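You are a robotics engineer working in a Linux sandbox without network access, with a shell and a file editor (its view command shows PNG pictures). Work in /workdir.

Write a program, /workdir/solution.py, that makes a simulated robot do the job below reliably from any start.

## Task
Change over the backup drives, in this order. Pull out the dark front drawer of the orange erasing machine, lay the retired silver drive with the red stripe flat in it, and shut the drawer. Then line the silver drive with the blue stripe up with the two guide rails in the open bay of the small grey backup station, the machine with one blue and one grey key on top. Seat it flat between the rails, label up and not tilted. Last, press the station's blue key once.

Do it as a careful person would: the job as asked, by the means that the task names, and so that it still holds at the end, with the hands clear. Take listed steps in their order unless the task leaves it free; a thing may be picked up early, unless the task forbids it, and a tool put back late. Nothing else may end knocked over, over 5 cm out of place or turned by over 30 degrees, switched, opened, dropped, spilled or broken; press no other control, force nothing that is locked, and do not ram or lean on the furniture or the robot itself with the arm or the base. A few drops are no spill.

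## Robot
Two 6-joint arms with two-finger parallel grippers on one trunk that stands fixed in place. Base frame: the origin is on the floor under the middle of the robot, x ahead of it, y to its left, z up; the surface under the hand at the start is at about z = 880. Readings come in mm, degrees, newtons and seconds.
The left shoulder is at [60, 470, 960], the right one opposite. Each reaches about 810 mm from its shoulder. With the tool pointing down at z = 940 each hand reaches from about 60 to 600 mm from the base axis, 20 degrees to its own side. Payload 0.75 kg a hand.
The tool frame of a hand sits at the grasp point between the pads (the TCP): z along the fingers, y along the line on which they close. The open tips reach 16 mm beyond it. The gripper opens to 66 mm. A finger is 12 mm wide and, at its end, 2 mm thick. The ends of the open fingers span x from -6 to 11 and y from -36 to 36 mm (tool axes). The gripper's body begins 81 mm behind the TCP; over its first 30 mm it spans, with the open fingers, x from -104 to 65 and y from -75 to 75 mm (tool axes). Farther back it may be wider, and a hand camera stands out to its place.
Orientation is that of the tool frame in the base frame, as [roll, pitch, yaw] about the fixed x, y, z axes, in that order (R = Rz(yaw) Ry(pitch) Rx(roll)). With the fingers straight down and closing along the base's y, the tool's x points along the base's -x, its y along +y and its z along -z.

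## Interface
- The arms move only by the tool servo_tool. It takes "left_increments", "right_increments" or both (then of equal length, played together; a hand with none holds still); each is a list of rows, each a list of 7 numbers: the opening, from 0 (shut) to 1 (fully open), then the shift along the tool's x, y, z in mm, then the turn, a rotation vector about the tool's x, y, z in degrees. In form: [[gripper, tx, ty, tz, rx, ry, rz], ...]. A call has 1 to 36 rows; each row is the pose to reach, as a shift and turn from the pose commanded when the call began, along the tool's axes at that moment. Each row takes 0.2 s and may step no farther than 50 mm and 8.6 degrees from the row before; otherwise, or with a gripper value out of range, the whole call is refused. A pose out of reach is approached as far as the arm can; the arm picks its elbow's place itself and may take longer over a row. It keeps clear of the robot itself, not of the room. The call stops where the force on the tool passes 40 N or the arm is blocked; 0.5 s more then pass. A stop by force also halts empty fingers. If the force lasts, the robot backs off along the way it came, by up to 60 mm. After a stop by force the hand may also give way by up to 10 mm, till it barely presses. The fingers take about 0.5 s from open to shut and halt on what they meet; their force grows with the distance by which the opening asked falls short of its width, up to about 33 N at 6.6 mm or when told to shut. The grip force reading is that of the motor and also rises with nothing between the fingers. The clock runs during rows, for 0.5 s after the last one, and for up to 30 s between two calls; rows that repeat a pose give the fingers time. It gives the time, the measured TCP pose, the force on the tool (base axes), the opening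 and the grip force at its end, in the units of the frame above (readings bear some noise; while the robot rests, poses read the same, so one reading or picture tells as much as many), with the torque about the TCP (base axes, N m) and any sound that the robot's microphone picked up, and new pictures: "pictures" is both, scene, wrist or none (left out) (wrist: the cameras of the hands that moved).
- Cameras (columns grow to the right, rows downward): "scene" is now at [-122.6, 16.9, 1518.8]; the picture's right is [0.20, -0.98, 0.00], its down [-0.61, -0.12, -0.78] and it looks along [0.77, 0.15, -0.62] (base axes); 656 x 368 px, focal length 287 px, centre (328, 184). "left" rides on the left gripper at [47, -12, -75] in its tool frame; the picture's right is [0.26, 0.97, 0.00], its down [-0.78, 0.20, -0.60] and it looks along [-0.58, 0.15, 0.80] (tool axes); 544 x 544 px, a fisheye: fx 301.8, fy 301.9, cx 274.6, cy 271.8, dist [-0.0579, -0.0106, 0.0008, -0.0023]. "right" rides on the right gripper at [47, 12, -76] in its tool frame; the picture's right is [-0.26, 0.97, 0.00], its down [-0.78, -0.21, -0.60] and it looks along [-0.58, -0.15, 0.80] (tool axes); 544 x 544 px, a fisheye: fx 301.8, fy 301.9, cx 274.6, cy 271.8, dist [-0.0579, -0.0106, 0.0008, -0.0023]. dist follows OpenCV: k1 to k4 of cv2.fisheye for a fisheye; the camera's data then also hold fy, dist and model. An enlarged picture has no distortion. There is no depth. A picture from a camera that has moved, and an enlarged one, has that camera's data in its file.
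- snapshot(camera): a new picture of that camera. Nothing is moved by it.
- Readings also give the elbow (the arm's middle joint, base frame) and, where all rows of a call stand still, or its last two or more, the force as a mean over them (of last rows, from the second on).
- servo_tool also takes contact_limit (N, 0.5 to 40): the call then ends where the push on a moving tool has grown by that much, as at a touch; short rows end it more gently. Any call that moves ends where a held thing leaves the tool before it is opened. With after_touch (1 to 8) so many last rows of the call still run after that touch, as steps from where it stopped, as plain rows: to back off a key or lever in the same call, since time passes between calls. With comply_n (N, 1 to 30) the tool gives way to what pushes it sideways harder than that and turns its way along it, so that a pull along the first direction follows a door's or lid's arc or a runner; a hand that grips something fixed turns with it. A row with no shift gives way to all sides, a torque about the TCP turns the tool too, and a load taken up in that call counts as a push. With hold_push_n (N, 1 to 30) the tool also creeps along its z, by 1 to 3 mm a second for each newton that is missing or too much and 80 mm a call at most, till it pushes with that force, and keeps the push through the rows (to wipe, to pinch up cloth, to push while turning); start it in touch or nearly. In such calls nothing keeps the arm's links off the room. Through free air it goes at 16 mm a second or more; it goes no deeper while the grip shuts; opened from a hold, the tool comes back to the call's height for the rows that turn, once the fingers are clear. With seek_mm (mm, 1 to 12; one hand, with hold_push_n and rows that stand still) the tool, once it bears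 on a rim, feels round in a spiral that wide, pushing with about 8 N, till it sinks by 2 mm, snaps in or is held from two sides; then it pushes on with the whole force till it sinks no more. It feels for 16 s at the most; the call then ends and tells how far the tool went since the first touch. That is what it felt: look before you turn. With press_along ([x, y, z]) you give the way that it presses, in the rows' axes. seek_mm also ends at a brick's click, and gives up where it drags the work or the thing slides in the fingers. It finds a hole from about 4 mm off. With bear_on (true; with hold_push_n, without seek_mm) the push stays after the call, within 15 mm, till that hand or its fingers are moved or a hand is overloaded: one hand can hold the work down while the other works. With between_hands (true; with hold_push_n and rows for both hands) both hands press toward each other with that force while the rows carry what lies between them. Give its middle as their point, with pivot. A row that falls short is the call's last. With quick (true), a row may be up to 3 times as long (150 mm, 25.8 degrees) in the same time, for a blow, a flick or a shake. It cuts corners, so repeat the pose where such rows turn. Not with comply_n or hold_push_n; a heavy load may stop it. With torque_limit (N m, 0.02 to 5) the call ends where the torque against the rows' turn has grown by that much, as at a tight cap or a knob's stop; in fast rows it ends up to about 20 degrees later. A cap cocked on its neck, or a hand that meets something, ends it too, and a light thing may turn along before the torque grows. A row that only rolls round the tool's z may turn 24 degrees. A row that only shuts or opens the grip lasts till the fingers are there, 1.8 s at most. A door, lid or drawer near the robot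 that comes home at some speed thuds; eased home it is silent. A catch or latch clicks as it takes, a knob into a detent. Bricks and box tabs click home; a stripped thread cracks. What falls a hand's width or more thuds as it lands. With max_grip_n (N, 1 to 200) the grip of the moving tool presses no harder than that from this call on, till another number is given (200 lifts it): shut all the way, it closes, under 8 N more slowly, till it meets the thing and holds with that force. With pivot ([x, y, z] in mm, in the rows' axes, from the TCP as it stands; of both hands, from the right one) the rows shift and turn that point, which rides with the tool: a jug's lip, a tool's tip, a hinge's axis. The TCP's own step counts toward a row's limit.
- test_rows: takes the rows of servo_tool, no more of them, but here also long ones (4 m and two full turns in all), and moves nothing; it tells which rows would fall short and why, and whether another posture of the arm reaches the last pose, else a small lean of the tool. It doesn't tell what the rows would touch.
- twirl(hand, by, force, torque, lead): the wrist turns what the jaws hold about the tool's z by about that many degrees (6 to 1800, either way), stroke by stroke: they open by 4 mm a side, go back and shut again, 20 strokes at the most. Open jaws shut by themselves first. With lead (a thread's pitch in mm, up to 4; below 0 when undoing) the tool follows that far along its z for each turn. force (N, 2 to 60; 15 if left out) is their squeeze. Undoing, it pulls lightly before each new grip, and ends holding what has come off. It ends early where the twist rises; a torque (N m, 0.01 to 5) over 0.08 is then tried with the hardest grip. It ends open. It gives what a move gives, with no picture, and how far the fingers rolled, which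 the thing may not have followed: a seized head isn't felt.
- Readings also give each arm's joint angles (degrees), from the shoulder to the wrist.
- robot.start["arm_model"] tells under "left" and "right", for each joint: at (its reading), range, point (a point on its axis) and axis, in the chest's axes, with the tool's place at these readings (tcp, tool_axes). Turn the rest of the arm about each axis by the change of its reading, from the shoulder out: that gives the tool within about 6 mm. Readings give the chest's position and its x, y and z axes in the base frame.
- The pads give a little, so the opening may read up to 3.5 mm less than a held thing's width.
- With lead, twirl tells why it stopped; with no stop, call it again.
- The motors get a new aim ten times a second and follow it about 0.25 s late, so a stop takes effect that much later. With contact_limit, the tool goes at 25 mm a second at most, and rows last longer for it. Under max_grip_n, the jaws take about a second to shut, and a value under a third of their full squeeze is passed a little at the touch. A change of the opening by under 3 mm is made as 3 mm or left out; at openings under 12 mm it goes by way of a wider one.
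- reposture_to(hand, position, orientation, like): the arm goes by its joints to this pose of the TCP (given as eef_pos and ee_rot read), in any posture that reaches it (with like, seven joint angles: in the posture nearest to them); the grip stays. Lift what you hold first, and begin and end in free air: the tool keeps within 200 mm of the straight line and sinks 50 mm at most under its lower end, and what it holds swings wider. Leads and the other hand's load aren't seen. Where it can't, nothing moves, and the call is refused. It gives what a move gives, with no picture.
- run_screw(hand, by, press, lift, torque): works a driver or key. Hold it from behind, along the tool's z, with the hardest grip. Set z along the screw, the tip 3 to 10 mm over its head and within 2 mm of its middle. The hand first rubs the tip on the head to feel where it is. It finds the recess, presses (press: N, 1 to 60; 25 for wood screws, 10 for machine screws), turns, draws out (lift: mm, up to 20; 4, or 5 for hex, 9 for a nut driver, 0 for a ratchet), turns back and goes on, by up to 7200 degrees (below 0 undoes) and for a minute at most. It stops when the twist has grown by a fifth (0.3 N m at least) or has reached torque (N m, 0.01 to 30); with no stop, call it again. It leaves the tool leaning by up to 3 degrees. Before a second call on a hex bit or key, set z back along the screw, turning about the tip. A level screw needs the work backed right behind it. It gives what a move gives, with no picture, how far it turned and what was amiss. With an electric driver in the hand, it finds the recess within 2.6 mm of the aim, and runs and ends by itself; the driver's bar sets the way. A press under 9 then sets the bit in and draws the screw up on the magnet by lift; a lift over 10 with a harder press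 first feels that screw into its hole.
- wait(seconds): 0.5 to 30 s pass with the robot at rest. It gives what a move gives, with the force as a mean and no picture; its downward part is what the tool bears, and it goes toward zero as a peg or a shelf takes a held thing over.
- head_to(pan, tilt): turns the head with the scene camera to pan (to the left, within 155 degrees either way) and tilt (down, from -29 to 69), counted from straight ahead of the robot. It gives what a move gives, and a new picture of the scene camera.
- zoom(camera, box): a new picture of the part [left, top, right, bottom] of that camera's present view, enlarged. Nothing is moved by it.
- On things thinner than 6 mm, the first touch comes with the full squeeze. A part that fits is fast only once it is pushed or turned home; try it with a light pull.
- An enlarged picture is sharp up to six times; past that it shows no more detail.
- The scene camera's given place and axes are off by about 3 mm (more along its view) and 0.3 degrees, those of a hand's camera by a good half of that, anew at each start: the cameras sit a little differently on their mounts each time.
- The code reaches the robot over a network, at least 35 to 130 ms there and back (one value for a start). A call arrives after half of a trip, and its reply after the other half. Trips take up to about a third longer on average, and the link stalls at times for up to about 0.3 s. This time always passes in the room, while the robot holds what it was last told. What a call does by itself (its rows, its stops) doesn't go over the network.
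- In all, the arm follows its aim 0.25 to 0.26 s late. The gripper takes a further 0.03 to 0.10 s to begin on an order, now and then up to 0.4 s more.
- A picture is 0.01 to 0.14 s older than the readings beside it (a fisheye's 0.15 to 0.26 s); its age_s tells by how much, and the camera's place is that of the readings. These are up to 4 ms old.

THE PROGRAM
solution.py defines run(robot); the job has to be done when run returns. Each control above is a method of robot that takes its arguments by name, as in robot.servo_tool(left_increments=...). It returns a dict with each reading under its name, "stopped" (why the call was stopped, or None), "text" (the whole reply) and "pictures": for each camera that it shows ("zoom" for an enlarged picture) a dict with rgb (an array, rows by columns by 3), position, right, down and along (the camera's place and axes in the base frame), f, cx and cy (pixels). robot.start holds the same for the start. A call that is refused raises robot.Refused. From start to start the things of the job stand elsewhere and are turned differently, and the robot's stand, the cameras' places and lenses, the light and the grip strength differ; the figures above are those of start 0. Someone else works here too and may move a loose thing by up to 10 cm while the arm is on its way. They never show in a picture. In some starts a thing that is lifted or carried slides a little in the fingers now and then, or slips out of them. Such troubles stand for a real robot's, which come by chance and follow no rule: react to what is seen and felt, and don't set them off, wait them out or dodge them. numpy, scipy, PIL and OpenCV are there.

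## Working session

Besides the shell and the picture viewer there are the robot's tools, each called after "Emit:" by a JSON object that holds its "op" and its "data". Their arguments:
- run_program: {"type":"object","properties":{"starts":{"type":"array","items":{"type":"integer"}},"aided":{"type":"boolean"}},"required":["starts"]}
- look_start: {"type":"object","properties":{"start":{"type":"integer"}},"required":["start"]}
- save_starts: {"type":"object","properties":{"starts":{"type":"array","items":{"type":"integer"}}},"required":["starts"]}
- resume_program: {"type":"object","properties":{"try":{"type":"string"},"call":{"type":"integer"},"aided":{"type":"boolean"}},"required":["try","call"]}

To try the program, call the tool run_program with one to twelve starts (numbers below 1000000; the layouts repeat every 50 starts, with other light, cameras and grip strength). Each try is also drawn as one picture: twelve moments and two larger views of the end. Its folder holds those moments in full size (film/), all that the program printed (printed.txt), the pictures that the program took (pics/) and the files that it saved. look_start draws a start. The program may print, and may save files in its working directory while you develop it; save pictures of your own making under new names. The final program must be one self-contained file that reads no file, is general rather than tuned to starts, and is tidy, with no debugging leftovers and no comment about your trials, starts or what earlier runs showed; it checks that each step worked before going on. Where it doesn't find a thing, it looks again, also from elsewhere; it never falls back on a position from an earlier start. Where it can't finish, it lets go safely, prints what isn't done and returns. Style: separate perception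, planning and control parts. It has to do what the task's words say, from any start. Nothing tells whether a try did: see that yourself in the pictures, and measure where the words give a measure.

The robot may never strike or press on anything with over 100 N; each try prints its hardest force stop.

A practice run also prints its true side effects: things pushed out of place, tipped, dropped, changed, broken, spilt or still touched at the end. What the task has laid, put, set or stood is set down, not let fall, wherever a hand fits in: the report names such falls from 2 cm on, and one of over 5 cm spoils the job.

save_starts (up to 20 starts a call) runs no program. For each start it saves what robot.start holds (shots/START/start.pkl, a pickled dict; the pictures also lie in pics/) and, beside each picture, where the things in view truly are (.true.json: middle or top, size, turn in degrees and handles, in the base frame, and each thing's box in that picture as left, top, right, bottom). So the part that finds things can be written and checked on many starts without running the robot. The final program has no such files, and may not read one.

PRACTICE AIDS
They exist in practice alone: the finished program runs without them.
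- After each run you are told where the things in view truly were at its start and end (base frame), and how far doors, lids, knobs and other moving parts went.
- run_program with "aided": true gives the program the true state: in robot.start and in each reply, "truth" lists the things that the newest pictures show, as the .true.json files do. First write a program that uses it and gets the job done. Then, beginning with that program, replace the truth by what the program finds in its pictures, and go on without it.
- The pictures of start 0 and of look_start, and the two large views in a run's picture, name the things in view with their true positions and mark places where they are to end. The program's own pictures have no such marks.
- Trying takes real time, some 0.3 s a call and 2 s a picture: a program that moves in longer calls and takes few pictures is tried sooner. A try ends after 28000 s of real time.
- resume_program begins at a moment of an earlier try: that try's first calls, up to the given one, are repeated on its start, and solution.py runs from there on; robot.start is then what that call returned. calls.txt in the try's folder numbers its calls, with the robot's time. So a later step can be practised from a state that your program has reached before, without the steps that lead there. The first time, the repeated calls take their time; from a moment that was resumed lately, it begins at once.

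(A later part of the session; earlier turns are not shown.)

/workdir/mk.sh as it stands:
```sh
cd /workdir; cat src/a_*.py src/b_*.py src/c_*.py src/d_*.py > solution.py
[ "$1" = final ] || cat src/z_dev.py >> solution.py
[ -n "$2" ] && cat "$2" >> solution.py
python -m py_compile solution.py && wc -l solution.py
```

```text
truly, at the end (base frame, mm): degausser tray middle [506.0, -50.0, 928.0], slid to -0.0 (shut 0.0, open 145.0); weekly backup drive middle [578.0, 248.0, 925.0], turned 90.0 degrees; backup station bay top [577.0, 250.0, 920.0], turned -90.0 degrees; backup station backup key middle [665.0, 278.0, 968.0], slid to -0.0 (shut 0.0, open 2.0); voice recorder middle [305.0, 460.0, 889.0], turned -76.0 degrees; drive crusher lever middle [506.0, -420.0, 1241.0], turned to -0.0 degrees (shut 0.0, open 52.0); drive crusher ram middle [540.0, -420.0, 972.0], slid to 0.0 (shut 0.0, open 30.0); dictation cassette middle [275.0, 650.0, 884.0], turned -102.0 degrees; dictation deck stop key middle [490.0, 645.0, 928.0], slid to -0.0 (shut 0.0, open 2.0); degausser erase key middle [462.0, -120.0, 1015.0], slid to -0.0 (shut 0.0, open 2.0); dictation deck play key middle [490.0, 695.0, 928.0], slid to -0.0 (shut 0.0, open 2.0); dictation cassette middle [305.0, 760.0, 884.0], turned -81.0 degrees; index d drawer middle [404.0, 547.0, 742.0], slid to 0.0 (shut 0.0, open 343.0); recorder charger middle [601.0, 450.0, 900.0], turned -90.0 degrees; backup station middle [595.0, 250.0, 922.0], turned -90.0 degrees; dictation deck middle [565.0, 670.0, 909.0], turned -90.0 degrees
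truly, parts that move: degausser tray slides from 0 (shut) to 145 (open) mm: 0 at the start, 0 to 145 on the way, -0 at the end; backup station backup key slides from 0 (shut) to 2 (open) mm: -0 at the start, -0 to 2 on the way, -0 at the end; drive crusher lever turns from 0 (shut) to 52 (open) degrees: -0 at the start, -0 to -0 on the way, -0 at the end; drive crusher ram slides from 0 (shut) to 30 (open) mm: 0 at the start, 0 to 0 on the way, 0 at the end; degausser power switch slides from 0 (shut) to 12 (open) mm: 0 at the start, 0 to 0 on the way, 0 at the end; dictation deck erase key slides from 0 (shut) to 2 (open) mm: -0 at the start, -0 to -0 on the way, -0 at the end; backup station verify key slides from 0 (shut) to 2 (open) mm: -0 at the start, -0 to -0 on the way, -0 at the end; dictation deck stop key slides from 0 (shut) to 2 (open) mm: -0 at the start, -0 to -0 on the way, -0 at the end
Done.

start 151: the program ran to its end; ended at 279 s after 209 calls; force stops 0; side effects: none; picture: runs/028_start151/film.png
truly, at the start (base frame, mm): degausser tray middle [506.0, -100.0, 928.0], slid to 0.0 (shut 0.0, open 145.0); retired drive middle [281.0, 69.0, 885.0], turned 154.0 degrees; weekly backup drive middle [328.0, 194.0, 885.0], turned 102.0 degrees; backup station bay top [577.0, 200.0, 920.0], turned -90.0 degrees; backup station backup key middle [665.0, 228.0, 968.0], slid to -0.0 (shut 0.0, open 2.0); drive crusher lever middle [506.0, -470.0, 1241.0], turned to -0.0 degrees (shut 0.0, open 52.0); drive crusher ram middle [540.0, -470.0, 972.0], slid to 0.0 (shut 0.0, open 30.0); voice recorder middle [305.0, 410.0, 889.0], turned -76.0 degrees; backup station middle [595.0, 200.0, 922.0], turned -90.0 degrees; degausser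 erase key middle [462.0, -170.0, 1015.0], slid to -0.0 (shut 0.0, open 2.0); backup station verify key middle [665.0, 172.0, 968.0], slid to -0.0 (shut 0.0, open 2.0); microfiche drawer middle [392.0, 120.0, 740.0], slid to 0.0 (shut 0.0, open 343.0); degausser middle [595.0, -100.0, 965.0], turned -90.0 degrees
truly, at the end (base frame, mm): degausser tray middle [506.0, -100.0, 928.0], slid to -0.0 (shut 0.0, open 145.0); weekly backup drive middle [577.0, 199.0, 925.0], turned 91.0 degrees; backup station bay top [577.0, 200.0, 920.0], turned -90.0 degrees; backup station backup key middle [665.0, 228.0, 968.0], slid to -0.0 (shut 0.0, open 2.0); voice recorder middle [305.0, 410.0, 889.0], turned -76.0 degrees; drive crusher lever middle [506.0, -470.0, 1241.0], turned to -0.0 degrees (shut 0.0, open 52.0); dictation cassette middle [275.0, 600.0, 884.0], turned -102.0 degrees; drive crusher ram middle [540.0, -470.0, 972.0], slid to 0.0 (shut 0.0, open 30.0); dictation deck erase key middle [490.0, 545.0, 928.0], slid to -0.0 (shut 0.0, open 2.0); degausser erase key middle [462.0, -170.0, 1015.0], slid to -0.0 (shut 0.0, open 2.0); dictation deck play key middle [490.0, 645.0, 928.0], slid to -0.0 (shut 0.0, open 2.0); dictation cassette middle [305.0, 710.0, 884.0], turned -81.0 degrees; index d drawer middle [404.0, 497.0, 742.0], slid to 0.0 (shut 0.0, open 343.0); dictation deck middle [565.0, 620.0, 909.0], turned -90.0 degrees; recorder charger middle [601.0, 400.0, 900.0], turned -90.0 degrees; dictation deck cassette lid middle [582.0, 670.0, 936.0], turned to -0.0 degrees (shut 0.0, open 95.0)
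truly, parts that move: degausser tray slides from 0 (shut) to 145 (open) mm: 0 at the start, 0 to 145 on the way, -0 at the end; backup station backup key slides from 0 (shut) to 2 (open) mm: -0 at the start, -0 to 2 on the way, -0 at the end; drive crusher lever turns from 0 (shut) to 52 (open) degrees: -0 at the start, -0 to -0 on the way, -0 at the end; drive crusher ram slides from 0 (shut) to 30 (open) mm: 0 at the start, 0 to 0 on the way, 0 at the end; degausser erase key slides from 0 (shut) to 2 (open) mm: -0 at the start, -0 to -0 on the way, -0 at the end; backup station verify key slides from 0 (shut) to 2 (open) mm: -0 at the start, -0 to -0 on the way, -0 at the end; microfiche drawer slides from 0 (shut) to 343 (open) mm: 0 at the start, 0 to 0 on the way, 0 at the end; dictation deck erase key slides from 0 (shut) to 2 (open) mm: -0 at the start, -0 to -0 on the way, -0 at the end
Done.

start 153: the program ran to its end; ended at 298 s after 211 calls; force stops 0; side effects: none; picture: runs/028_start153/film.png
truly, at the start (base frame, mm): degausser tray middle [506.0, -150.0, 928.0], slid to 0.0 (shut 0.0, open 145.0); retired drive middle [313.0, 0.0, 885.0], turned 69.0 degrees; weekly backup drive middle [321.0, 147.0, 885.0], turned 3.0 degrees; backup station bay top [577.0, 150.0, 920.0], turned -90.0 degrees; backup station backup key middle [665.0, 178.0, 968.0], slid to -0.0 (shut 0.0, open 2.0); voice recorder middle [305.0, 360.0, 889.0], turned -76.0 degrees; drive crusher lever middle [506.0, -520.0, 1241.0], turned to -0.0 degrees (shut 0.0, open 52.0); drive crusher ram middle [540.0, -520.0, 972.0], slid to 0.0 (shut 0.0, open 30.0); backup station middle [595.0, 150.0, 922.0], turned -90.0 degrees; backup station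 verify key middle [665.0, 122.0, 968.0], slid to -0.0 (shut 0.0, open 2.0); microfiche drawer middle [392.0, 70.0, 740.0], slid to 0.0 (shut 0.0, open 343.0); dictation deck erase key middle [490.0, 495.0, 928.0], slid to -0.0 (shut 0.0, open 2.0); recorder charger middle [601.0, 350.0, 900.0], turned -90.0 degrees; degausser erase key middle [462.0, -220.0, 1015.0], slid to -0.0 (shut 0.0, open 2.0); dictation cassette middle [275.0, 550.0, 884.0], turned -102.0 degrees
truly, at the end (base frame, mm): degausser tray middle [506.0, -150.0, 928.0], slid to -0.0 (shut 0.0, open 145.0); weekly backup drive middle [577.0, 149.0, 925.0], turned 91.0 degrees; backup station bay top [577.0, 150.0, 920.0], turned -90.0 degrees; backup station backup key middle [665.0, 178.0, 968.0], slid to -0.0 (shut 0.0, open 2.0); voice recorder middle [305.0, 360.0, 889.0], turned -76.0 degrees; dictation cassette middle [275.0, 550.0, 884.0], turned -102.0 degrees; drive crusher lever middle [506.0, -520.0, 1241.0], turned to -0.0 degrees (shut 0.0, open 52.0); degausser erase key middle [462.0, -220.0, 1015.0], slid to -0.0 (shut 0.0, open 2.0); dictation deck erase key middle [490.0, 495.0, 928.0], slid to -0.0 (shut 0.0, open 2.0); dictation deck stop key middle [490.0, 545.0, 928.0], slid to -0.0 (shut 0.0, open 2.0); drive crusher ram middle [540.0, -520.0, 972.0], slid to 0.0 (shut 0.0, open 30.0); dictation cassette middle [305.0, 660.0, 884.0], turned -81.0 degrees; dictation deck rewind key middle [490.0, 645.0, 928.0], slid to -0.0 (shut 0.0, open 2.0); dictation deck middle [565.0, 570.0, 909.0], turned -90.0 degrees; index d drawer middle [404.0, 447.0, 742.0], slid to 0.0 (shut 0.0, open 343.0); dictation deck cassette lid middle [582.0, 620.0, 936.0], turned to -0.0 degrees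 (shut 0.0, open 95.0)
truly, parts that move: degausser tray slides from 0 (shut) to 145 (open) mm: 0 at the start, 0 to 145 on the way, -0 at the end; backup station backup key slides from 0 (shut) to 2 (open) mm: -0 at the start, -0 to 2 on the way, -0 at the end; drive crusher lever turns from 0 (shut) to 52 (open) degrees: -0 at the start, -0 to -0 on the way, -0 at the end; drive crusher ram slides from 0 (shut) to 30 (open) mm: 0 at the start, 0 to 0 on the way, 0 at the end; backup station verify key slides from 0 (shut) to 2 (open) mm: -0 at the start, -0 to -0 on the way, -0 at the end; microfiche drawer slides from 0 (shut) to 343 (open) mm: 0 at the start, 0 to 0 on the way, 0 at the end; dictation deck erase key slides from 0 (shut) to 2 (open) mm: -0 at the start, -0 to -0 on the way, -0 at the end; degausser erase key slides from 0 (shut) to 2 (open) mm: -0 at the start, -0 to -0 on the way, -0 at the end
Done.

start 157: the program ran to its end; ended at 290 s after 209 calls; force stops 0; side effects: none; picture: runs/028_start157/film.png
truly, at the start (base frame, mm): degausser tray middle [506.0, -100.0, 928.0], slid to 0.0 (shut 0.0, open 145.0); retired drive middle [287.0, 52.0, 885.0], turned -18.0 degrees; weekly backup drive middle [288.0, 217.0, 885.0], turned 177.0 degrees; backup station bay top [577.0, 200.0, 920.0], turned -90.0 degrees; backup station backup key middle [665.0, 228.0, 968.0], slid to -0.0 (shut 0.0, open 2.0); drive crusher lever middle [506.0, -470.0, 1241.0], turned to -0.0 degrees (shut 0.0, open 52.0); drive crusher ram middle [540.0, -470.0, 972.0], slid to 0.0 (shut 0.0, open 30.0); voice recorder middle [305.0, 410.0, 889.0], turned -76.0 degrees; degausser erase key middle [462.0, -170.0, 1015.0], slid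 to -0.0 (shut 0.0, open 2.0); microfiche drawer middle [392.0, 120.0, 740.0], slid to 0.0 (shut 0.0, open 343.0); backup station middle [595.0, 200.0, 922.0], turned -90.0 degrees; backup station verify key middle [665.0, 172.0, 968.0], slid to -0.0 (shut 0.0, open 2.0); degausser middle [595.0, -100.0, 965.0], turned -90.0 degrees
truly, at the end (base frame, mm): degausser tray middle [506.0, -100.0, 928.0], slid to -0.0 (shut 0.0, open 145.0); weekly backup drive middle [577.0, 199.0, 925.0], turned 91.0 degrees; backup station bay top [577.0, 200.0, 920.0], turned -90.0 degrees; backup station backup key middle [665.0, 228.0, 968.0], slid to -0.0 (shut 0.0, open 2.0); voice recorder middle [305.0, 410.0, 889.0], turned -76.0 degrees; drive crusher lever middle [506.0, -470.0, 1241.0], turned to -0.0 degrees (shut 0.0, open 52.0); dictation cassette middle [275.0, 600.0, 884.0], turned -102.0 degrees; dictation deck erase key middle [490.0, 545.0, 928.0], slid to -0.0 (shut 0.0, open 2.0); drive crusher ram middle [540.0, -470.0, 972.0], slid to 0.0 (shut 0.0, open 30.0); degausser erase key middle [462.0, -170.0, 1015.0], slid to -0.0 (shut 0.0, open 2.0); dictation deck play key middle [490.0, 645.0, 928.0], slid to -0.0 (shut 0.0, open 2.0); dictation cassette middle [305.0, 710.0, 884.0], turned -81.0 degrees; dictation deck rewind key middle [490.0, 695.0, 928.0], slid to -0.0 (shut 0.0, open 2.0); index d drawer middle [404.0, 497.0, 742.0], slid to 0.0 (shut 0.0, open 343.0); dictation deck middle [565.0, 620.0, 909.0], turned -90.0 degrees; recorder charger middle [601.0, 400.0, 900.0], turned -90.0 degrees
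truly, parts that move: degausser tray slides from 0 (shut) to 145 (open) mm: 0 at the start, 0 to 145 on the way, -0 at the end; backup station backup key slides from 0 (shut) to 2 (open) mm: -0 at the start, -0 to 2 on the way, -0 at the end; drive crusher lever turns from 0 (shut) to 52 (open) degrees: -0 at the start, -0 to -0 on the way, -0 at the end; drive crusher ram slides from 0 (shut) to 30 (open) mm: 0 at the start, 0 to 0 on the way, 0 at the end; degausser erase key slides from 0 (shut) to 2 (open) mm: -0 at the start, -0 to -0 on the way, -0 at the end; microfiche drawer slides from 0 (shut) to 343 (open) mm: 0 at the start, 0 to 0 on the way, 0 at the end; backup station verify key slides from 0 (shut) to 2 (open) mm: -0 at the start, -0 to -0 on the way, -0 at the end; dictation deck erase key slides from 0 (shut) to 2 (open) mm: -0 at the start, -0 to -0 on the way, -0 at the end
Done.

start 163: the program ran to its end; ended at 303 s after 212 calls; force stops 0; side effects: none; picture: runs/028_start163/film.png
truly, at the start (base frame, mm): degausser tray middle [506.0, -50.0, 928.0], slid to 0.0 (shut 0.0, open 145.0); retired drive middle [304.0, 116.0, 885.0], turned -67.0 degrees; weekly backup drive middle [317.0, 241.0, 885.0], turned 136.0 degrees; backup station bay top [577.0, 250.0, 920.0], turned -90.0 degrees; backup station backup key middle [665.0, 278.0, 968.0], slid to -0.0 (shut 0.0, open 2.0); drive crusher lever middle [506.0, -420.0, 1241.0], turned to -0.0 degrees (shut 0.0, open 52.0); degausser power switch middle [459.0, 51.0, 938.0], slid to 0.0 (shut 0.0, open 12.0); drive crusher ram middle [540.0, -420.0, 972.0], slid to 0.0 (shut 0.0, open 30.0); degausser erase key middle [462.0, -120.0, 1015.0], slid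 to -0.0 (shut 0.0, open 2.0); voice recorder middle [305.0, 460.0, 889.0], turned -76.0 degrees; backup station middle [595.0, 250.0, 922.0], turned -90.0 degrees; microfiche drawer middle [392.0, 170.0, 740.0], slid to 0.0 (shut 0.0, open 343.0); backup station verify key middle [665.0, 222.0, 968.0], slid to -0.0 (shut 0.0, open 2.0); degausser middle [595.0, -50.0, 965.0], turned -90.0 degrees
truly, at the end (base frame, mm): degausser tray middle [506.0, -50.0, 928.0], slid to -0.0 (shut 0.0, open 145.0); weekly backup drive middle [578.0, 248.0, 925.0], turned 90.0 degrees; backup station bay top [577.0, 250.0, 920.0], turned -90.0 degrees; backup station backup key middle [665.0, 278.0, 968.0], slid to -0.0 (shut 0.0, open 2.0); voice recorder middle [305.0, 460.0, 889.0], turned -76.0 degrees; drive crusher lever middle [506.0, -420.0, 1241.0], turned to -0.0 degrees (shut 0.0, open 52.0); drive crusher ram middle [540.0, -420.0, 972.0], slid to 0.0 (shut 0.0, open 30.0); dictation cassette middle [275.0, 650.0, 884.0], turned -102.0 degrees; dictation deck stop key middle [490.0, 645.0, 928.0], slid to -0.0 (shut 0.0, open 2.0); degausser erase key middle [462.0, -120.0, 1015.0], slid to -0.0 (shut 0.0, open 2.0); dictation deck play key middle [490.0, 695.0, 928.0], slid to -0.0 (shut 0.0, open 2.0); dictation cassette middle [305.0, 760.0, 884.0], turned -81.0 degrees; recorder charger middle [601.0, 450.0, 900.0], turned -90.0 degrees; index d drawer middle [404.0, 547.0, 742.0], slid to 0.0 (shut 0.0, open 343.0); backup station middle [595.0, 250.0, 922.0], turned -90.0 degrees; dictation deck middle [565.0, 670.0, 909.0], turned -90.0 degrees
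truly, parts that move: degausser tray slides from 0 (shut) to 145 (open) mm: 0 at the start, 0 to 145 on the way, -0 at the end; backup station backup key slides from 0 (shut) to 2 (open) mm: -0 at the start, -0 to 2 on the way, -0 at the end; drive crusher lever turns from 0 (shut) to 52 (open) degrees: -0 at the start, -0 to -0 on the way, -0 at the end; degausser power switch slides from 0 (shut) to 12 (open) mm: 0 at the start, 0 to 0 on the way, 0 at the end; drive crusher ram slides from 0 (shut) to 30 (open) mm: 0 at the start, 0 to 0 on the way, 0 at the end; degausser erase key slides from 0 (shut) to 2 (open) mm: -0 at the start, -0 to -0 on the way, -0 at the end; microfiche drawer slides from 0 (shut) to 343 (open) mm: 0 at the start, 0 to 0 on the way, 0 at the end; backup station verify key slides from 0 (shut) to 2 (open) mm: -0 at the start, -0 to -0 on the way, -0 at the end
Done.

start 165: the program ran to its end; ended at 304 s after 218 calls; force stops 0; side effects: none; picture: runs/028_start165/film.png
truly, at the start (base frame, mm): degausser tray middle [506.0, -100.0, 928.0], slid to 0.0 (shut 0.0, open 145.0); retired drive middle [323.0, 74.0, 885.0], turned -49.0 degrees; weekly backup drive middle [328.0, 205.0, 885.0], turned 128.0 degrees; backup station bay top [577.0, 200.0, 920.0], turned -90.0 degrees; backup station backup key middle [665.0, 228.0, 968.0], slid to -0.0 (shut 0.0, open 2.0); drive crusher lever middle [506.0, -470.0, 1241.0], turned to -0.0 degrees (shut 0.0, open 52.0); drive crusher ram middle [540.0, -470.0, 972.0], slid to 0.0 (shut 0.0, open 30.0); voice recorder middle [305.0, 410.0, 889.0], turned -76.0 degrees; degausser erase key middle [462.0, -170.0, 1015.0], slid to -0.0 (shut 0.0, open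 2.0); microfiche drawer middle [392.0, 120.0, 740.0], slid to 0.0 (shut 0.0, open 343.0); backup station middle [595.0, 200.0, 922.0], turned -90.0 degrees; degausser middle [595.0, -100.0, 965.0], turned -90.0 degrees; backup station verify key middle [665.0, 172.0, 968.0], slid to -0.0 (shut 0.0, open 2.0)
truly, at the end (base frame, mm): degausser tray middle [506.0, -100.0, 928.0], slid to -0.0 (shut 0.0, open 145.0); weekly backup drive middle [578.0, 198.0, 925.0], turned 90.0 degrees; backup station bay top [577.0, 200.0, 920.0], turned -90.0 degrees; backup station backup key middle [665.0, 228.0, 968.0], slid to -0.0 (shut 0.0, open 2.0); voice recorder middle [305.0, 410.0, 889.0], turned -76.0 degrees; drive crusher lever middle [506.0, -470.0, 1241.0], turned to -0.0 degrees (shut 0.0, open 52.0); dictation cassette middle [275.0, 600.0, 884.0], turned -102.0 degrees; drive crusher ram middle [540.0, -470.0, 972.0], slid to 0.0 (shut 0.0, open 30.0); dictation deck erase key middle [490.0, 545.0, 928.0], slid to -0.0 (shut 0.0, open 2.0); degausser erase key middle [462.0, -170.0, 1015.0], slid to -0.0 (shut 0.0, open 2.0); dictation deck play key middle [490.0, 645.0, 928.0], slid to -0.0 (shut 0.0, open 2.0); dictation cassette middle [305.0, 710.0, 884.0], turned -81.0 degrees; dictation deck rewind key middle [490.0, 695.0, 928.0], slid to -0.0 (shut 0.0, open 2.0); index d drawer middle [404.0, 497.0, 742.0], slid to 0.0 (shut 0.0, open 343.0); dictation deck middle [565.0, 620.0, 909.0], turned -90.0 degrees; recorder charger middle [601.0, 400.0, 900.0], turned -90.0 degrees
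truly, parts that move: degausser tray slides from 0 (shut) to 145 (open) mm: 0 at the start, 0 to 145 on the way, -0 at the end; backup station backup key slides from 0 (shut) to 2 (open) mm: -0 at the start, -0 to 2 on the way, -0 at the end; drive crusher lever turns from 0 (shut) to 52 (open) degrees: -0 at the start, -0 to -0 on the way, -0 at the end; drive crusher ram slides from 0 (shut) to 30 (open) mm: 0 at the start, 0 to 0 on the way, 0 at the end; degausser erase key slides from 0 (shut) to 2 (open) mm: -0 at the start, -0 to -0 on the way, -0 at the end; microfiche drawer slides from 0 (shut) to 343 (open) mm: 0 at the start, 0 to 0 on the way, 0 at the end; backup station verify key slides from 0 (shut) to 2 (open) mm: -0 at the start, -0 to -0 on the way, -0 at the end; dictation deck erase key slides from 0 (shut) to 2 (open) mm: -0 at the start, -0 to -0 on the way, -0 at the end
Done.

start 166: the program ran to its end; ended at 291 s after 213 calls; force stops 0; side effects: none; picture: runs/028_start166/film.png
truly, at the start (base frame, mm): degausser tray middle [506.0, -150.0, 928.0], slid to 0.0 (shut 0.0, open 145.0); retired drive middle [312.0, 24.0, 885.0], turned -124.0 degrees; weekly backup drive middle [309.0, 164.0, 885.0], turned 178.0 degrees; backup station bay top [577.0, 150.0, 920.0], turned -90.0 degrees; backup station backup key middle [665.0, 178.0, 968.0], slid to -0.0 (shut 0.0, open 2.0); drive crusher lever middle [506.0, -520.0, 1241.0], turned to -0.0 degrees (shut 0.0, open 52.0); voice recorder middle [305.0, 360.0, 889.0], turned -76.0 degrees; drive crusher ram middle [540.0, -520.0, 972.0], slid to 0.0 (shut 0.0, open 30.0); microfiche drawer middle [392.0, 70.0, 740.0], slid to 0.0 (shut 0.0, open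 343.0); backup station middle [595.0, 150.0, 922.0], turned -90.0 degrees; degausser erase key middle [462.0, -220.0, 1015.0], slid to -0.0 (shut 0.0, open 2.0); backup station verify key middle [665.0, 122.0, 968.0], slid to -0.0 (shut 0.0, open 2.0)
truly, at the end (base frame, mm): degausser tray middle [506.0, -150.0, 928.0], slid to -0.0 (shut 0.0, open 145.0); weekly backup drive middle [578.0, 149.0, 925.0], turned 90.0 degrees; backup station bay top [577.0, 150.0, 920.0], turned -90.0 degrees; backup station backup key middle [665.0, 178.0, 968.0], slid to -0.0 (shut 0.0, open 2.0); voice recorder middle [305.0, 360.0, 889.0], turned -76.0 degrees; dictation cassette middle [275.0, 550.0, 884.0], turned -102.0 degrees; drive crusher lever middle [506.0, -520.0, 1241.0], turned to -0.0 degrees (shut 0.0, open 52.0); degausser erase key middle [462.0, -220.0, 1015.0], slid to -0.0 (shut 0.0, open 2.0); dictation deck erase key middle [490.0, 495.0, 928.0], slid to -0.0 (shut 0.0, open 2.0); dictation deck stop key middle [490.0, 545.0, 928.0], slid to -0.0 (shut 0.0, open 2.0); drive crusher ram middle [540.0, -520.0, 972.0], slid to 0.0 (shut 0.0, open 30.0); dictation cassette middle [305.0, 660.0, 884.0], turned -81.0 degrees; dictation deck rewind key middle [490.0, 645.0, 928.0], slid to -0.0 (shut 0.0, open 2.0); dictation deck middle [565.0, 570.0, 909.0], turned -90.0 degrees; index d drawer middle [404.0, 447.0, 742.0], slid to 0.0 (shut 0.0, open 343.0); dictation deck cassette lid middle [582.0, 620.0, 936.0], turned to -0.0 degrees (shut 0.0, open 95.0)
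truly, parts that move: degausser tray slides from 0 (shut) to 145 (open) mm: 0 at the start, 0 to 145 on the way, -0 at the end; backup station backup key slides from 0 (shut) to 2 (open) mm: -0 at the start, -0 to 2 on the way, -0 at the end; drive crusher lever turns from 0 (shut) to 52 (open) degrees: -0 at the start, -0 to -0 on the way, -0 at the end; drive crusher ram slides from 0 (shut) to 30 (open) mm: 0 at the start, 0 to 0 on the way, 0 at the end; microfiche drawer slides from 0 (shut) to 343 (open) mm: 0 at the start, 0 to 0 on the way, 0 at the end; degausser erase key slides from 0 (shut) to 2 (open) mm: -0 at the start, -0 to -0 on the way, -0 at the end; backup station verify key slides from 0 (shut) to 2 (open) mm: -0 at the start, -0 to -0 on the way, -0 at the end; dictation deck erase key slides from 0 (shut) to 2 (open) mm: -0 at the start, -0 to -0 on the way, -0 at the end
Done.

start 168: the program ran to its end; ended at 298 s after 213 calls; force stops 0; side effects: none; picture: runs/028_start168/film.png
truly, at the start (base frame, mm): degausser tray middle [556.0, -50.0, 928.0], slid to 0.0 (shut 0.0, open 145.0); retired drive middle [373.0, 104.0, 885.0], turned 99.0 degrees; weekly backup drive middle [355.0, 263.0, 885.0], turned -114.0 degrees; backup station bay top [627.0, 250.0, 920.0], turned -90.0 degrees; backup station backup key middle [715.0, 278.0, 968.0], slid to -0.0 (shut 0.0, open 2.0); drive crusher lever middle [556.0, -420.0, 1241.0], turned to -0.0 degrees (shut 0.0, open 52.0); drive crusher ram middle [590.0, -420.0, 972.0], slid to 0.0 (shut 0.0, open 30.0); voice recorder middle [355.0, 460.0, 889.0], turned -76.0 degrees; degausser erase key middle [512.0, -120.0, 1015.0], slid to -0.0 (shut 0.0,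 open 2.0); microfiche drawer middle [442.0, 170.0, 740.0], slid to 0.0 (shut 0.0, open 343.0); backup station middle [645.0, 250.0, 922.0], turned -90.0 degrees; backup station verify key middle [715.0, 222.0, 968.0], slid to -0.0 (shut 0.0, open 2.0)
truly, at the end (base frame, mm): degausser tray middle [556.0, -50.0, 928.0], slid to -0.0 (shut 0.0, open 145.0); retired drive middle [619.0, -48.0, 924.0], turned 90.0 degrees; weekly backup drive middle [628.0, 248.0, 925.0], turned 90.0 degrees; backup station bay top [627.0, 250.0, 920.0], turned -90.0 degrees; backup station backup key middle [715.0, 278.0, 968.0], slid to -0.0 (shut 0.0, open 2.0); voice recorder middle [355.0, 460.0, 889.0], turned -76.0 degrees; drive crusher lever middle [556.0, -420.0, 1241.0], turned to -0.0 degrees (shut 0.0, open 52.0); dictation cassette middle [325.0, 650.0, 884.0], turned -102.0 degrees; drive crusher ram middle [590.0, -420.0, 972.0], slid to 0.0 (shut 0.0, open 30.0); degausser erase key middle [512.0, -120.0, 1015.0], slid to -0.0 (shut 0.0, open 2.0); dictation cassette middle [355.0, 760.0, 884.0], turned -81.0 degrees; dictation deck play key middle [540.0, 695.0, 928.0], slid to -0.0 (shut 0.0, open 2.0); index d drawer middle [454.0, 547.0, 742.0], slid to 0.0 (shut 0.0, open 343.0)
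truly, parts that move: degausser tray slides from 0 (shut) to 145 (open) mm: 0 at the start, 0 to 145 on the way, -0 at the end; backup station backup key slides from 0 (shut) to 2 (open) mm: -0 at the start, -0 to 2 on the way, -0 at the end; drive crusher lever turns from 0 (shut) to 52 (open) degrees: -0 at the start, -0 to -0 on the way, -0 at the end; drive crusher ram slides from 0 (shut) to 30 (open) mm: 0 at the start, 0 to 0 on the way, 0 at the end; degausser erase key slides from 0 (shut) to 2 (open) mm: -0 at the start, -0 to -0 on the way, -0 at the end; microfiche drawer slides from 0 (shut) to 343 (open) mm: 0 at the start, 0 to 0 on the way, 0 at the end; backup station verify key slides from 0 (shut) to 2 (open) mm: -0 at the start, -0 to -0 on the way, -0 at the end; dictation deck erase key slides from 0 (shut) to 2 (open) mm: -0 at the start, -0 to -0 on the way, -0 at the end
Done.

start 155: the program ran to its end; ended at 333 s after 238 calls; force stops 0; side effects: none; picture: runs/028_start155/film.png
truly, at the start (base frame, mm): degausser tray middle [506.0, -150.0, 928.0], slid to 0.0 (shut 0.0, open 145.0); retired drive middle [284.0, 6.0, 885.0], turned -48.0 degrees; weekly backup drive middle [323.0, 162.0, 885.0], turned -48.0 degrees; backup station bay top [577.0, 150.0, 920.0], turned -90.0 degrees; backup station backup key middle [665.0, 178.0, 968.0], slid to -0.0 (shut 0.0, open 2.0); drive crusher lever middle [506.0, -520.0, 1241.0], turned to -0.0 degrees (shut 0.0, open 52.0); drive crusher ram middle [540.0, -520.0, 972.0], slid to 0.0 (shut 0.0, open 30.0); voice recorder middle [305.0, 360.0, 889.0], turned -76.0 degrees; degausser erase key middle [462.0, -220.0, 1015.0], slid to -0.0 (shut 0.0, open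 2.0); backup station middle [595.0, 150.0, 922.0], turned -90.0 degrees; microfiche drawer middle [392.0, 70.0, 740.0], slid to 0.0 (shut 0.0, open 343.0); backup station verify key middle [665.0, 122.0, 968.0], slid to -0.0 (shut 0.0, open 2.0); degausser middle [595.0, -150.0, 965.0], turned -90.0 degrees
truly, at the end (base frame, mm): degausser tray middle [506.0, -150.0, 928.0], slid to -0.0 (shut 0.0, open 145.0); weekly backup drive middle [577.0, 150.0, 925.0], turned 91.0 degrees; backup station bay top [577.0, 150.0, 920.0], turned -90.0 degrees; backup station backup key middle [665.0, 178.0, 968.0], slid to -0.0 (shut 0.0, open 2.0); voice recorder middle [305.0, 360.0, 889.0], turned -76.0 degrees; dictation cassette middle [275.0, 550.0, 884.0], turned -102.0 degrees; drive crusher lever middle [506.0, -520.0, 1241.0], turned to -0.0 degrees (shut 0.0, open 52.0); degausser erase key middle [462.0, -220.0, 1015.0], slid to -0.0 (shut 0.0, open 2.0); dictation deck erase key middle [490.0, 495.0, 928.0], slid to -0.0 (shut 0.0, open 2.0); dictation deck stop key middle [490.0, 545.0, 928.0], slid to -0.0 (shut 0.0, open 2.0); drive crusher ram middle [540.0, -520.0, 972.0], slid to 0.0 (shut 0.0, open 30.0); dictation cassette middle [305.0, 660.0, 884.0], turned -81.0 degrees; dictation deck rewind key middle [490.0, 645.0, 928.0], slid to -0.0 (shut 0.0, open 2.0); dictation deck middle [565.0, 570.0, 909.0], turned -90.0 degrees; index d drawer middle [404.0, 447.0, 742.0], slid to 0.0 (shut 0.0, open 343.0); dictation deck cassette lid middle [582.0, 620.0, 936.0], turned to -0.0 degrees (shut 0.0, open 95.0)
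truly, parts that move: degausser tray slides from 0 (shut) to 145 (open) mm: 0 at the start, 0 to 145 on the way, -0 at the end; backup station backup key slides from 0 (shut) to 2 (open) mm: -0 at the start, -0 to 2 on the way, -0 at the end; drive crusher lever turns from 0 (shut) to 52 (open) degrees: -0 at the start, -0 to -0 on the way, -0 at the end; drive crusher ram slides from 0 (shut) to 30 (open) mm: 0 at the start, 0 to 0 on the way, 0 at the end; degausser erase key slides from 0 (shut) to 2 (open) mm: -0 at the start, -0 to -0 on the way, -0 at the end; microfiche drawer slides from 0 (shut) to 343 (open) mm: 0 at the start, 0 to 0 on the way, 0 at the end; backup station verify key slides from 0 (shut) to 2 (open) mm: -0 at the start, -0 to -0 on the way, -0 at the end; dictation deck erase key slides from 0 (shut) to 2 (open) mm: -0 at the start, -0 to -0 on the way, -0 at the end
Done.
```

```bash
cd /workdir && sh mk.sh final && wc solution.py && python -c "import ast;ast.parse(open('solution.py').read())" && cat src/a_geometry.py
```

```text
1310 solution.py
 1310  7359 60899 solution.py
"""Change over the backup drives.

A drive is wider than the gripper opens, so it is first turned and slid on the desk until one
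end overhangs the front edge, and then taken by its faces. The file has four parts: geometry,
perception (pictures to poses), planning (poses to hand paths) and control (arms and the job).
Lengths are in mm and angles in degrees; poses are 4 x 4 matrices in the base frame.
"""
from collections import namedtuple
from itertools import combinations, product

import cv2
import numpy as np
from scipy.ndimage import map_coordinates
from scipy.spatial.transform import Rotation
from scipy.stats import siegelslopes

# ======================================================================================
# Geometry
# ======================================================================================

DESK_Z = 880.0

# Drive frame: middle of the label face, x from the striped end to the connector end.
DRIVE_LENGTH, DRIVE_WIDTH, DRIVE_HEIGHT = 100.0, 70.0, 9.5
DRIVE_Z = DESK_Z + DRIVE_HEIGHT

# Station frame: middle of the bay's floor, x into the bay.
DECK_Z = DESK_Z + 40.0
DECK_FRONT = -87.0
BLUE_KEY = (88.0, 28.0, 50.0)
BUSY_LAMP = (54.0, -52.5, 25.0)

# Eraser frame: middle of the foot of the front face, x into the machine.
KNOB = (-36.0, 0.0, 56.0)
PANEL_FRONT = -15.0
DRAWER_TRAVEL = 145.0
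TRAY_FLOOR = 39.0

# Desk frame: on the top's front edge, x across the desk. The inlay begins behind a wooden rim.
RIM_WIDTH = 18.0
FREE_DEPTH = 235.0  # in front of the machines

FINGERTIP = 16.0
FULL_GAP = 66.0
SHOULDERS = {"left": np.array([60.0, 470.0, 960.0]), "right": np.array([60.0, -470.0, 960.0])}


def turn(rotation_vector):
    return Rotation.from_rotvec(rotation_vector, degrees=True).as_matrix()


def turn_vector(rotation):
    return Rotation.from_matrix(rotation).as_rotvec(degrees=True)


def frame(position=(0, 0, 0), rotation=np.eye(3)):
    pose = np.eye(4)
    pose[:3, :3], pose[:3, 3] = rotation, position
    return pose


def level(x, y, z, yaw=0.0):
    return frame((x, y, z), turn((0, 0, yaw)))


def inverse(pose):
    return frame(-pose[:3, :3].T @ pose[:3, 3], pose[:3, :3].T)


def place(pose, points):
    return np.asarray(points, float) @ pose[:3, :3].T + pose[:3, 3]


def shifted(pose, shift):
    return frame(pose[:3, 3] + shift, pose[:3, :3])


def difference(pose, other):
    """The shift and turn, in base axes, that lead from other to pose."""
    return np.r_[pose[:3, 3] - other[:3, 3], turn_vector(pose[:3, :3] @ other[:3, :3].T)]


def displaced(pose, change):
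    return frame(pose[:3, 3] + change[:3], turn(change[3:]) @ pose[:3, :3])


def yaw_of(pose):
    return np.degrees(np.arctan2(pose[1, 0], pose[0, 0]))


def tilt_of(pose):
    return np.degrees(np.arccos(np.clip(pose[2, 2], -1, 1)))


def wrap(angle, period=360.0):
    return (angle + period / 2) % period - period / 2


def aim(yaw, dip, roll=0.0):
    """Tool rotation: fingers head along yaw, dip below level; at roll 0 they close sideways."""
    fingers_down = np.diag([-1.0, 1.0, -1.0])
    return turn((0, 0, yaw)) @ turn((0, dip - 90, 0)) @ fingers_down @ turn((0, 0, roll))


def motions(steps):
    """Poses from rows of (shift, rotation vector)."""
    steps = np.atleast_2d(steps)
    poses = np.tile(np.eye(4), (len(steps), 1, 1))
    poses[:, :3, :3], poses[:, :3, 3] = turn(steps[:, 3:]), steps[:, :3]
    return poses
```

```bash
cd /workdir && cat src/c_planning.py
```

```text
# ======================================================================================
# Planning
# ======================================================================================

# A touch presses a fingertip on a drive and moves it through path; opening is 0 or 1.
Touch = namedtuple("Touch", "side opening path")

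EDGE_INSET = 23.5  # of a drive's middle when it is ready to be taken
ARM_LAG = 3.5  # by which a drag ends short of its command
GRASP_DIP = 15.0
GRIP_DEPTH = 24.0
ROLLS = {"left": 90.0, "right": -90.0}  # fingers close vertically, camera on the outer side
HAND_HULL = np.array(list(product(np.linspace(-104, 65, 7), np.linspace(-75, 75, 6), (-81, -130))))


def park_pose(side):
    return frame((260, 0.9 * SHOULDERS[side][1], 1125), aim(0, 90))


def tip_at(point, rotation, tip=(4.0, 0.0, FINGERTIP)):
    """The hand pose that has the given rotation and puts its point tip at point."""
    return frame(point - rotation @ tip, rotation)


def bearing(side, point):
    x, y, _ = point - SHOULDERS[side]
    return np.degrees(np.arctan2(y, x))


def stretch(side, hand):
    """Distance from shoulder to wrist; the arm is straight at about 605."""
    return np.linalg.norm(place(hand, (0, 0, -200)) - SHOULDERS[side])


def is_feasible(site, side, path):
    """Whether the arm reaches a touch's poses, with the gripper's body off eraser and drawer."""
    hull = np.vstack([place(inverse(site.eraser) @ hand, HAND_HULL) for hand in path])
    boxes = ((-18, -137, 0), (270, 137, 182)), ((-25 - site.travel, -72, 0), (0, 72, 88))
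    hits = any(np.all((hull > low) & (hull < high), axis=1).any() for low, high in boxes)
    in_reach = all(190 < stretch(side, hand) < 575 for hand in path)
    return in_reach and stretch(side, path[0] @ frame((0, 0, -70))) < 590 and not hits


def unwound(side, start, end):
    """The way to end; a wide turn goes by an untwisted wrist, so that it can't run into a stop."""
    middle = (start[:3, 3] + end[:3, 3]) / 2
    wide = np.linalg.norm(difference(end, start)[3:]) > 130
    return [frame(middle, aim(bearing(side, middle), 90)), end] if wide else [end]


def sides_by_distance(point):
    return sorted(SHOULDERS, key=lambda side: np.linalg.norm(SHOULDERS[side] - point))


def look_pose(rotation, thing, ahead=85.0):
    """A pose from which the hand camera sees a drive past the fingers."""
    return tip_at(thing[:3, 3], rotation, (22.0, 0.0, ahead))


def plan_drag(site, points):
    """Draw a drive through points with the shut fingers pressed on it."""
    middle = np.mean(points, axis=0)
    for dip, side, share in product((75, 60, 48), sides_by_distance(middle), (1.0, 0.4)):
        path = [tip_at(point, aim(share * bearing(side, middle), dip)) for point in points]
        if is_feasible(site, side, path):
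            return Touch(side, 0.0, path)
    return None


def plan_swing(site, drive, angle):
    """Turn a drive on the spot: one open finger pins a corner, the other pushes the long side."""
    sense, slack = np.sign(angle), 8.0
    for side in sides_by_distance(drive[:3, 3]):
        options = []
        for end, flip in product((-1, 1), repeat=2):
            pin = np.array([39.0 * end, 24.0 * end * sense, 0.0])
            pusher = np.array([-23.0 * end, 50.0 * end * sense, -5.5])
            across = flip * (pusher - pin) / np.linalg.norm(pusher - pin)
            down = across * across[2] - (0, 0, 1)
            down /= np.linalg.norm(down)
            start = tip_at((pin + pusher) / 2, np.c_[np.cross(across, down), across, down], (1.5, 0, FINGERTIP))
            closed_up = level(*pin, sense * slack) @ frame(-pin) @ start
            path = [drive @ start] + [drive @ level(0, 0, 0, a) @ closed_up for a in np.linspace(0, angle, 9)]
            twist = abs(wrap(yaw_of(path[5]) - 180 - bearing(side, drive[:3, 3])))
            if twist <= 90 and is_feasible(site, side, path):
                options.append((twist, path))
        if options:
            return Touch(side, 1.0, min(options, key=lambda option: option[0])[1])
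    return None


def obstacles(site, clutter):
    """Clutter and the machines' fronts, as points on the desk."""
    fronts = [place(site.eraser, [(-40 if abs(y) < 63 else -8, y, 0) for y in range(-125, 126, 3)]),
              place(site.station, [(DECK_FRONT, y, 0) for y in range(-65, 66, 3)])]
    return np.vstack([clutter, *fronts])


def sweep_cost(drive, goal, points):
    """Length of a straight slide, plus a penalty for whatever the drive would run into."""
    way = place(inverse(drive), goal)[:2]
    local = place(inverse(drive), points)[:, None, :2] - np.linspace(0, 1, 12)[:, None] * way
    return np.linalg.norm(way) + 5 * np.all(np.abs(local) < (54, 39), axis=-1).any(1).sum()


def crowding(spot, points, radius):
    return np.sum(np.linalg.norm((points - spot)[:, :2], axis=1) < radius)


def drag_drive(site, drive, goal):
    """Press a little behind the drive's middle, so that it can't tip over the desk's edge."""
    start, way = drive[:3, 3] + 15 * site.desk[:3, 0], goal - drive[:3, 3]
    return plan_drag(site, [start, start + way * (1 + ARM_LAG / max(np.linalg.norm(way), ARM_LAG))])


def plan_turning(site, drive, skew, points):
    """Swing the drive where it lies if there is room, or else drag it to where there is."""
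    angle = -skew / np.ceil(abs(skew) / 100)
    inset, across, _ = place(inverse(site.desk), drive[:3, 3])
    swing = plan_swing(site, drive, angle) if inset > 56 else None
    cost_here = np.inf if swing is None else 20 * crowding(drive[:3, 3], points, 65)
    spots = raster(site.desk, np.arange(68, 160, 10), across + np.arange(-160, 161, 10), DRIVE_Z).reshape(-1, 3)
    costs = [30 + sweep_cost(drive, spot, points) + 20 * crowding(spot, points, 73) for spot in spots]
    for k in np.argsort(costs):
        if costs[k] >= cost_here:
            break
        moved = frame(spots[k], drive[:3, :3])
        margins = [shifted(moved, (x, y, 0)) for x, y in ((0, 0), (8, 8), (8, -8))]
        if all(plan_swing(site, pose, angle) for pose in margins):
            return drag_drive(site, drive, spots[k])
    return swing


def edge_lanes(site, colour):
    """Ranges along the desk's edge from which a drive can be taken and carried to its place."""
    if colour == "blue":
        middle = place(inverse(site.desk), site.station[:3, 3])[1]
        return [(middle - 70, min(middle + 70, 290))]
    middle = place(inverse(site.desk), site.eraser[:3, 3])[1]
    return [(middle + 96, max(middle + 126, 30)), (max(middle - 175, -290), middle - 96)]


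def skew_of(site, drive):
    """The turn away from square; the blue drive has to point its connector at the station."""
    return wrap(yaw_of(drive.pose) - yaw_of(site.desk), 360 if drive.parts is DRIVES["blue"] else 180)


def is_ready(site, drive):
    inset, across, _ = place(inverse(site.desk), drive.pose[:3, 3])
    in_lane = any(low < across < high for low, high in edge_lanes(site, drive.colour))
    return in_lane and abs(inset - EDGE_INSET) < 5 and abs(skew_of(site, drive)) < 13


def plan_staging(site, drive):
    """The next touch that brings a drive nearer to lying square and overhanging the edge."""
    points, skew = obstacles(site, drive.clutter), skew_of(site, drive)
    if abs(skew) > 11:
        return plan_turning(site, drive.pose, skew, points)
    lanes = np.concatenate([np.arange(low + 10, high - 9, 5) for low, high in edge_lanes(site, drive.colour)])
    spots = raster(site.desk, [EDGE_INSET], lanes, DRIVE_Z)[0]
    return drag_drive(site, drive.pose, min(spots, key=lambda spot: sweep_cost(drive.pose, spot, points)))


def lies_on_desk(drive):
    return abs(drive[2, 3] - DRIVE_Z) < 1 and tilt_of(drive) < 1


def plan_levelling(site, drive):
    """Draw a leaning drive by its raised end off whatever it rests on, but never off the desk."""
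    middle = start = drive[:3, 3]
    slope = -site.desk[:3, 0]
    if tilt_of(drive) > 3:
        slope = (drive[:3, 2] * drive[2, 2] - (0, 0, 1)) / np.linalg.norm(drive[:2, 2])
        start = middle - slope / np.max(np.abs(slope @ drive[:3, :2]) / (40, 26))
    goal = middle + 45 * slope
    if is_over_tray(site, drive):
        goal = place(site.eraser, np.clip(place(inverse(site.eraser), goal), (-110, -25, 0), (-35, 25, 200)))
    elif place(inverse(site.desk), goal)[0] < 40:
        return drag_drive(site, drive, middle + 30 * site.desk[:3, 0])
    return plan_drag(site, [start, start + goal - middle])


def plan_grasp(site, side, drive):
    """The look pose, the way in under the overhanging end, and the expected pose in the hand."""
    heading = yaw_of(site.desk) + wrap(yaw_of(drive) - yaw_of(site.desk), 180)
    square = level(*drive[:2, 3], DRIVE_Z, heading)
    inset = place(inverse(site.desk), drive[:3, 3])[0]
    rotation = aim(0, GRASP_DIP, ROLLS[side])
    inward = -np.sign(ROLLS[side])
    look = square @ frame((-inset - 55, 12 * inward, 80), aim(10 * inward, GRASP_DIP, ROLLS[side]))
    way_in = [square @ frame((-inset - back, 0, height - DRIVE_HEIGHT), rotation)
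              for back, height in ((58, 45), (55, 26), (32, 24), (14, 24))]
    held = frame(rotation=turn((0, GRASP_DIP, 0))) @ frame((FINGERTIP - GRIP_DEPTH + 50, 0, DRIVE_HEIGHT / 2))
    return look, way_in, inverse(frame(rotation=rotation)) @ held


def plan_lift(site, hand, in_hand):
    """Lift a drive a little and bring it squared over the desk, clear of the open drawer."""
    drive = hand @ in_hand
    x, y, _ = place(inverse(site.eraser), drive[:3, 3])
    spot = place(site.eraser, (x + 65, np.sign(y) * max(abs(y), 114), DRIVE_HEIGHT + 24))
    squared = frame(spot, turn((0, 0, yaw_of(site.desk) - yaw_of(drive))) @ drive[:3, :3]) @ inverse(in_hand)
    return shifted(hand, (0, 0, 30)), shifted(squared, -45 * site.eraser[:3, 0] + (0, 0, 6)), squared


def plan_turn_over(hand, twist):
    """Lift a drive and roll it as far over as the wrist goes; also the pose to set it down at."""
    rolled = [hand @ level(0, 0, 0, np.copysign(angle, -twist)) for angle in (0, 83, 166)]
    return [shifted(pose, (0, 0, 58)) for pose in rolled], rolled[-1]


def nose_at(origin, x, y, z, pitch):
    """Pose of a carried drive, pitched nose down, with its nose's lower edge at x, y, z."""
    return origin @ frame((x, y, z), turn((0, pitch, 0))) @ frame((-DRIVE_LENGTH / 2, 0, DRIVE_HEIGHT))


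def plan_tray_release(site, side, hand, nose):
    """Hand poses and openings that let the drive's rear end slide down the lower finger."""
    lower = -np.sign(ROLLS[side])
    start = place(inverse(site.eraser) @ hand, (1.5, lower * DRIVE_HEIGHT / 2, FINGERTIP))
    dip = np.degrees(np.arcsin(-hand[2, 2]))
    end = np.array([nose - 87, start[1], TRAY_FLOOR + 9])
    poses, openings = [], np.linspace(0.22, 1, 12)
    for share, opening in zip(np.linspace(0.05, 1, 12), openings):
        rotation = aim(0, dip + share * (62 - dip), ROLLS[side])
        tip = (1.5, lower * opening * FULL_GAP / 2, FINGERTIP)
        poses.append(site.eraser @ tip_at(start + share * (end - start), rotation, tip))
    return poses, openings


def knob_hand(site, out, rise=0.0):
    """The right hand round the knob, with the drawer pulled out by out."""
    return site.eraser @ frame(np.add(KNOB, (3 - out, 0, 3 + rise)), aim(0, 22))


def panel_hand(site, out, rise=0.0):
    """The open right hand's fingertips on the drawer's front, with the drawer pulled out by out."""
    return site.eraser @ frame((PANEL_FRONT - FINGERTIP - out, 0, KNOB[2] + 6 + rise), aim(0, 35))


def is_over_tray(site, drive):
    x, y, z = place(inverse(site.eraser), drive[:3, 3])
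    return -10 - site.travel < x < 20 and abs(y) < 56 and z > TRAY_FLOOR


def lies_in_tray(site, drive):
    flat = tilt_of(drive) < 1 and abs(drive[2, 3] - DESK_Z - TRAY_FLOOR - DRIVE_HEIGHT) < 3
    return flat and is_over_tray(site, drive)


def bay_offsets(site, drive):
    """Rows for the drive's two ends, the one nearer the robot first: x and y in the bay."""
    ends = place(inverse(site.station) @ drive, [(-50, 0, 0), (50, 0, 0)])[:, :2]
    return ends[np.argsort(ends[:, 0])]


def is_on_deck(site, drive):
    x, y, z = place(inverse(site.station), drive[:3, 3])
    return DECK_FRONT < x < 30 and abs(y) < 55 and 0 < z < 28


def is_seated(site, drive):
    ends = bay_offsets(site, drive)
    flat = tilt_of(drive) < 1 and abs(drive[2, 3] - DECK_Z - DRIVE_HEIGHT) < 1
    return flat and np.all(np.abs(ends[:, 1]) < 3.5) and ends[1, 0] > 49.5


def plan_seating(site, drive):
    """The next touch for a drive on the deck: an end off its rail first, then all the way in."""
    local = inverse(site.station) @ drive
    ends = bay_offsets(site, drive)
    if tilt_of(drive) < 2 and np.all(np.abs(ends[:, 1]) < 5):
        start = place(local, (0, 0, 0)) + (np.clip(-40 - local[0, 3], 0, 25), 0, 0)
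        goal = (start[0] + 62 - ends[1, 0], 0, start[2])
    else:
        reach = 30 if np.argmax(np.abs(ends[:, 1])) else -30
        x = np.clip(local[0, 3] + reach, DECK_FRONT + 15, 20)
        start = place(local, ((x - local[0, 3]) / local[0, 0], 0, 0))
        goal = (start[0], -3 * np.sign(start[1]), start[2])
    return plan_drag(site, place(site.station, [start, goal]))


def plan_key(site):
    """The look pose and the pose with the left fingertips on the blue key."""
    key = place(site.station, BLUE_KEY)
    heading = bearing("left", key)
    return tip_at(key + (-75, 15, 55), aim(heading, 46)), tip_at(key, aim(heading, 32), (6.0, 0.0, FINGERTIP))
```

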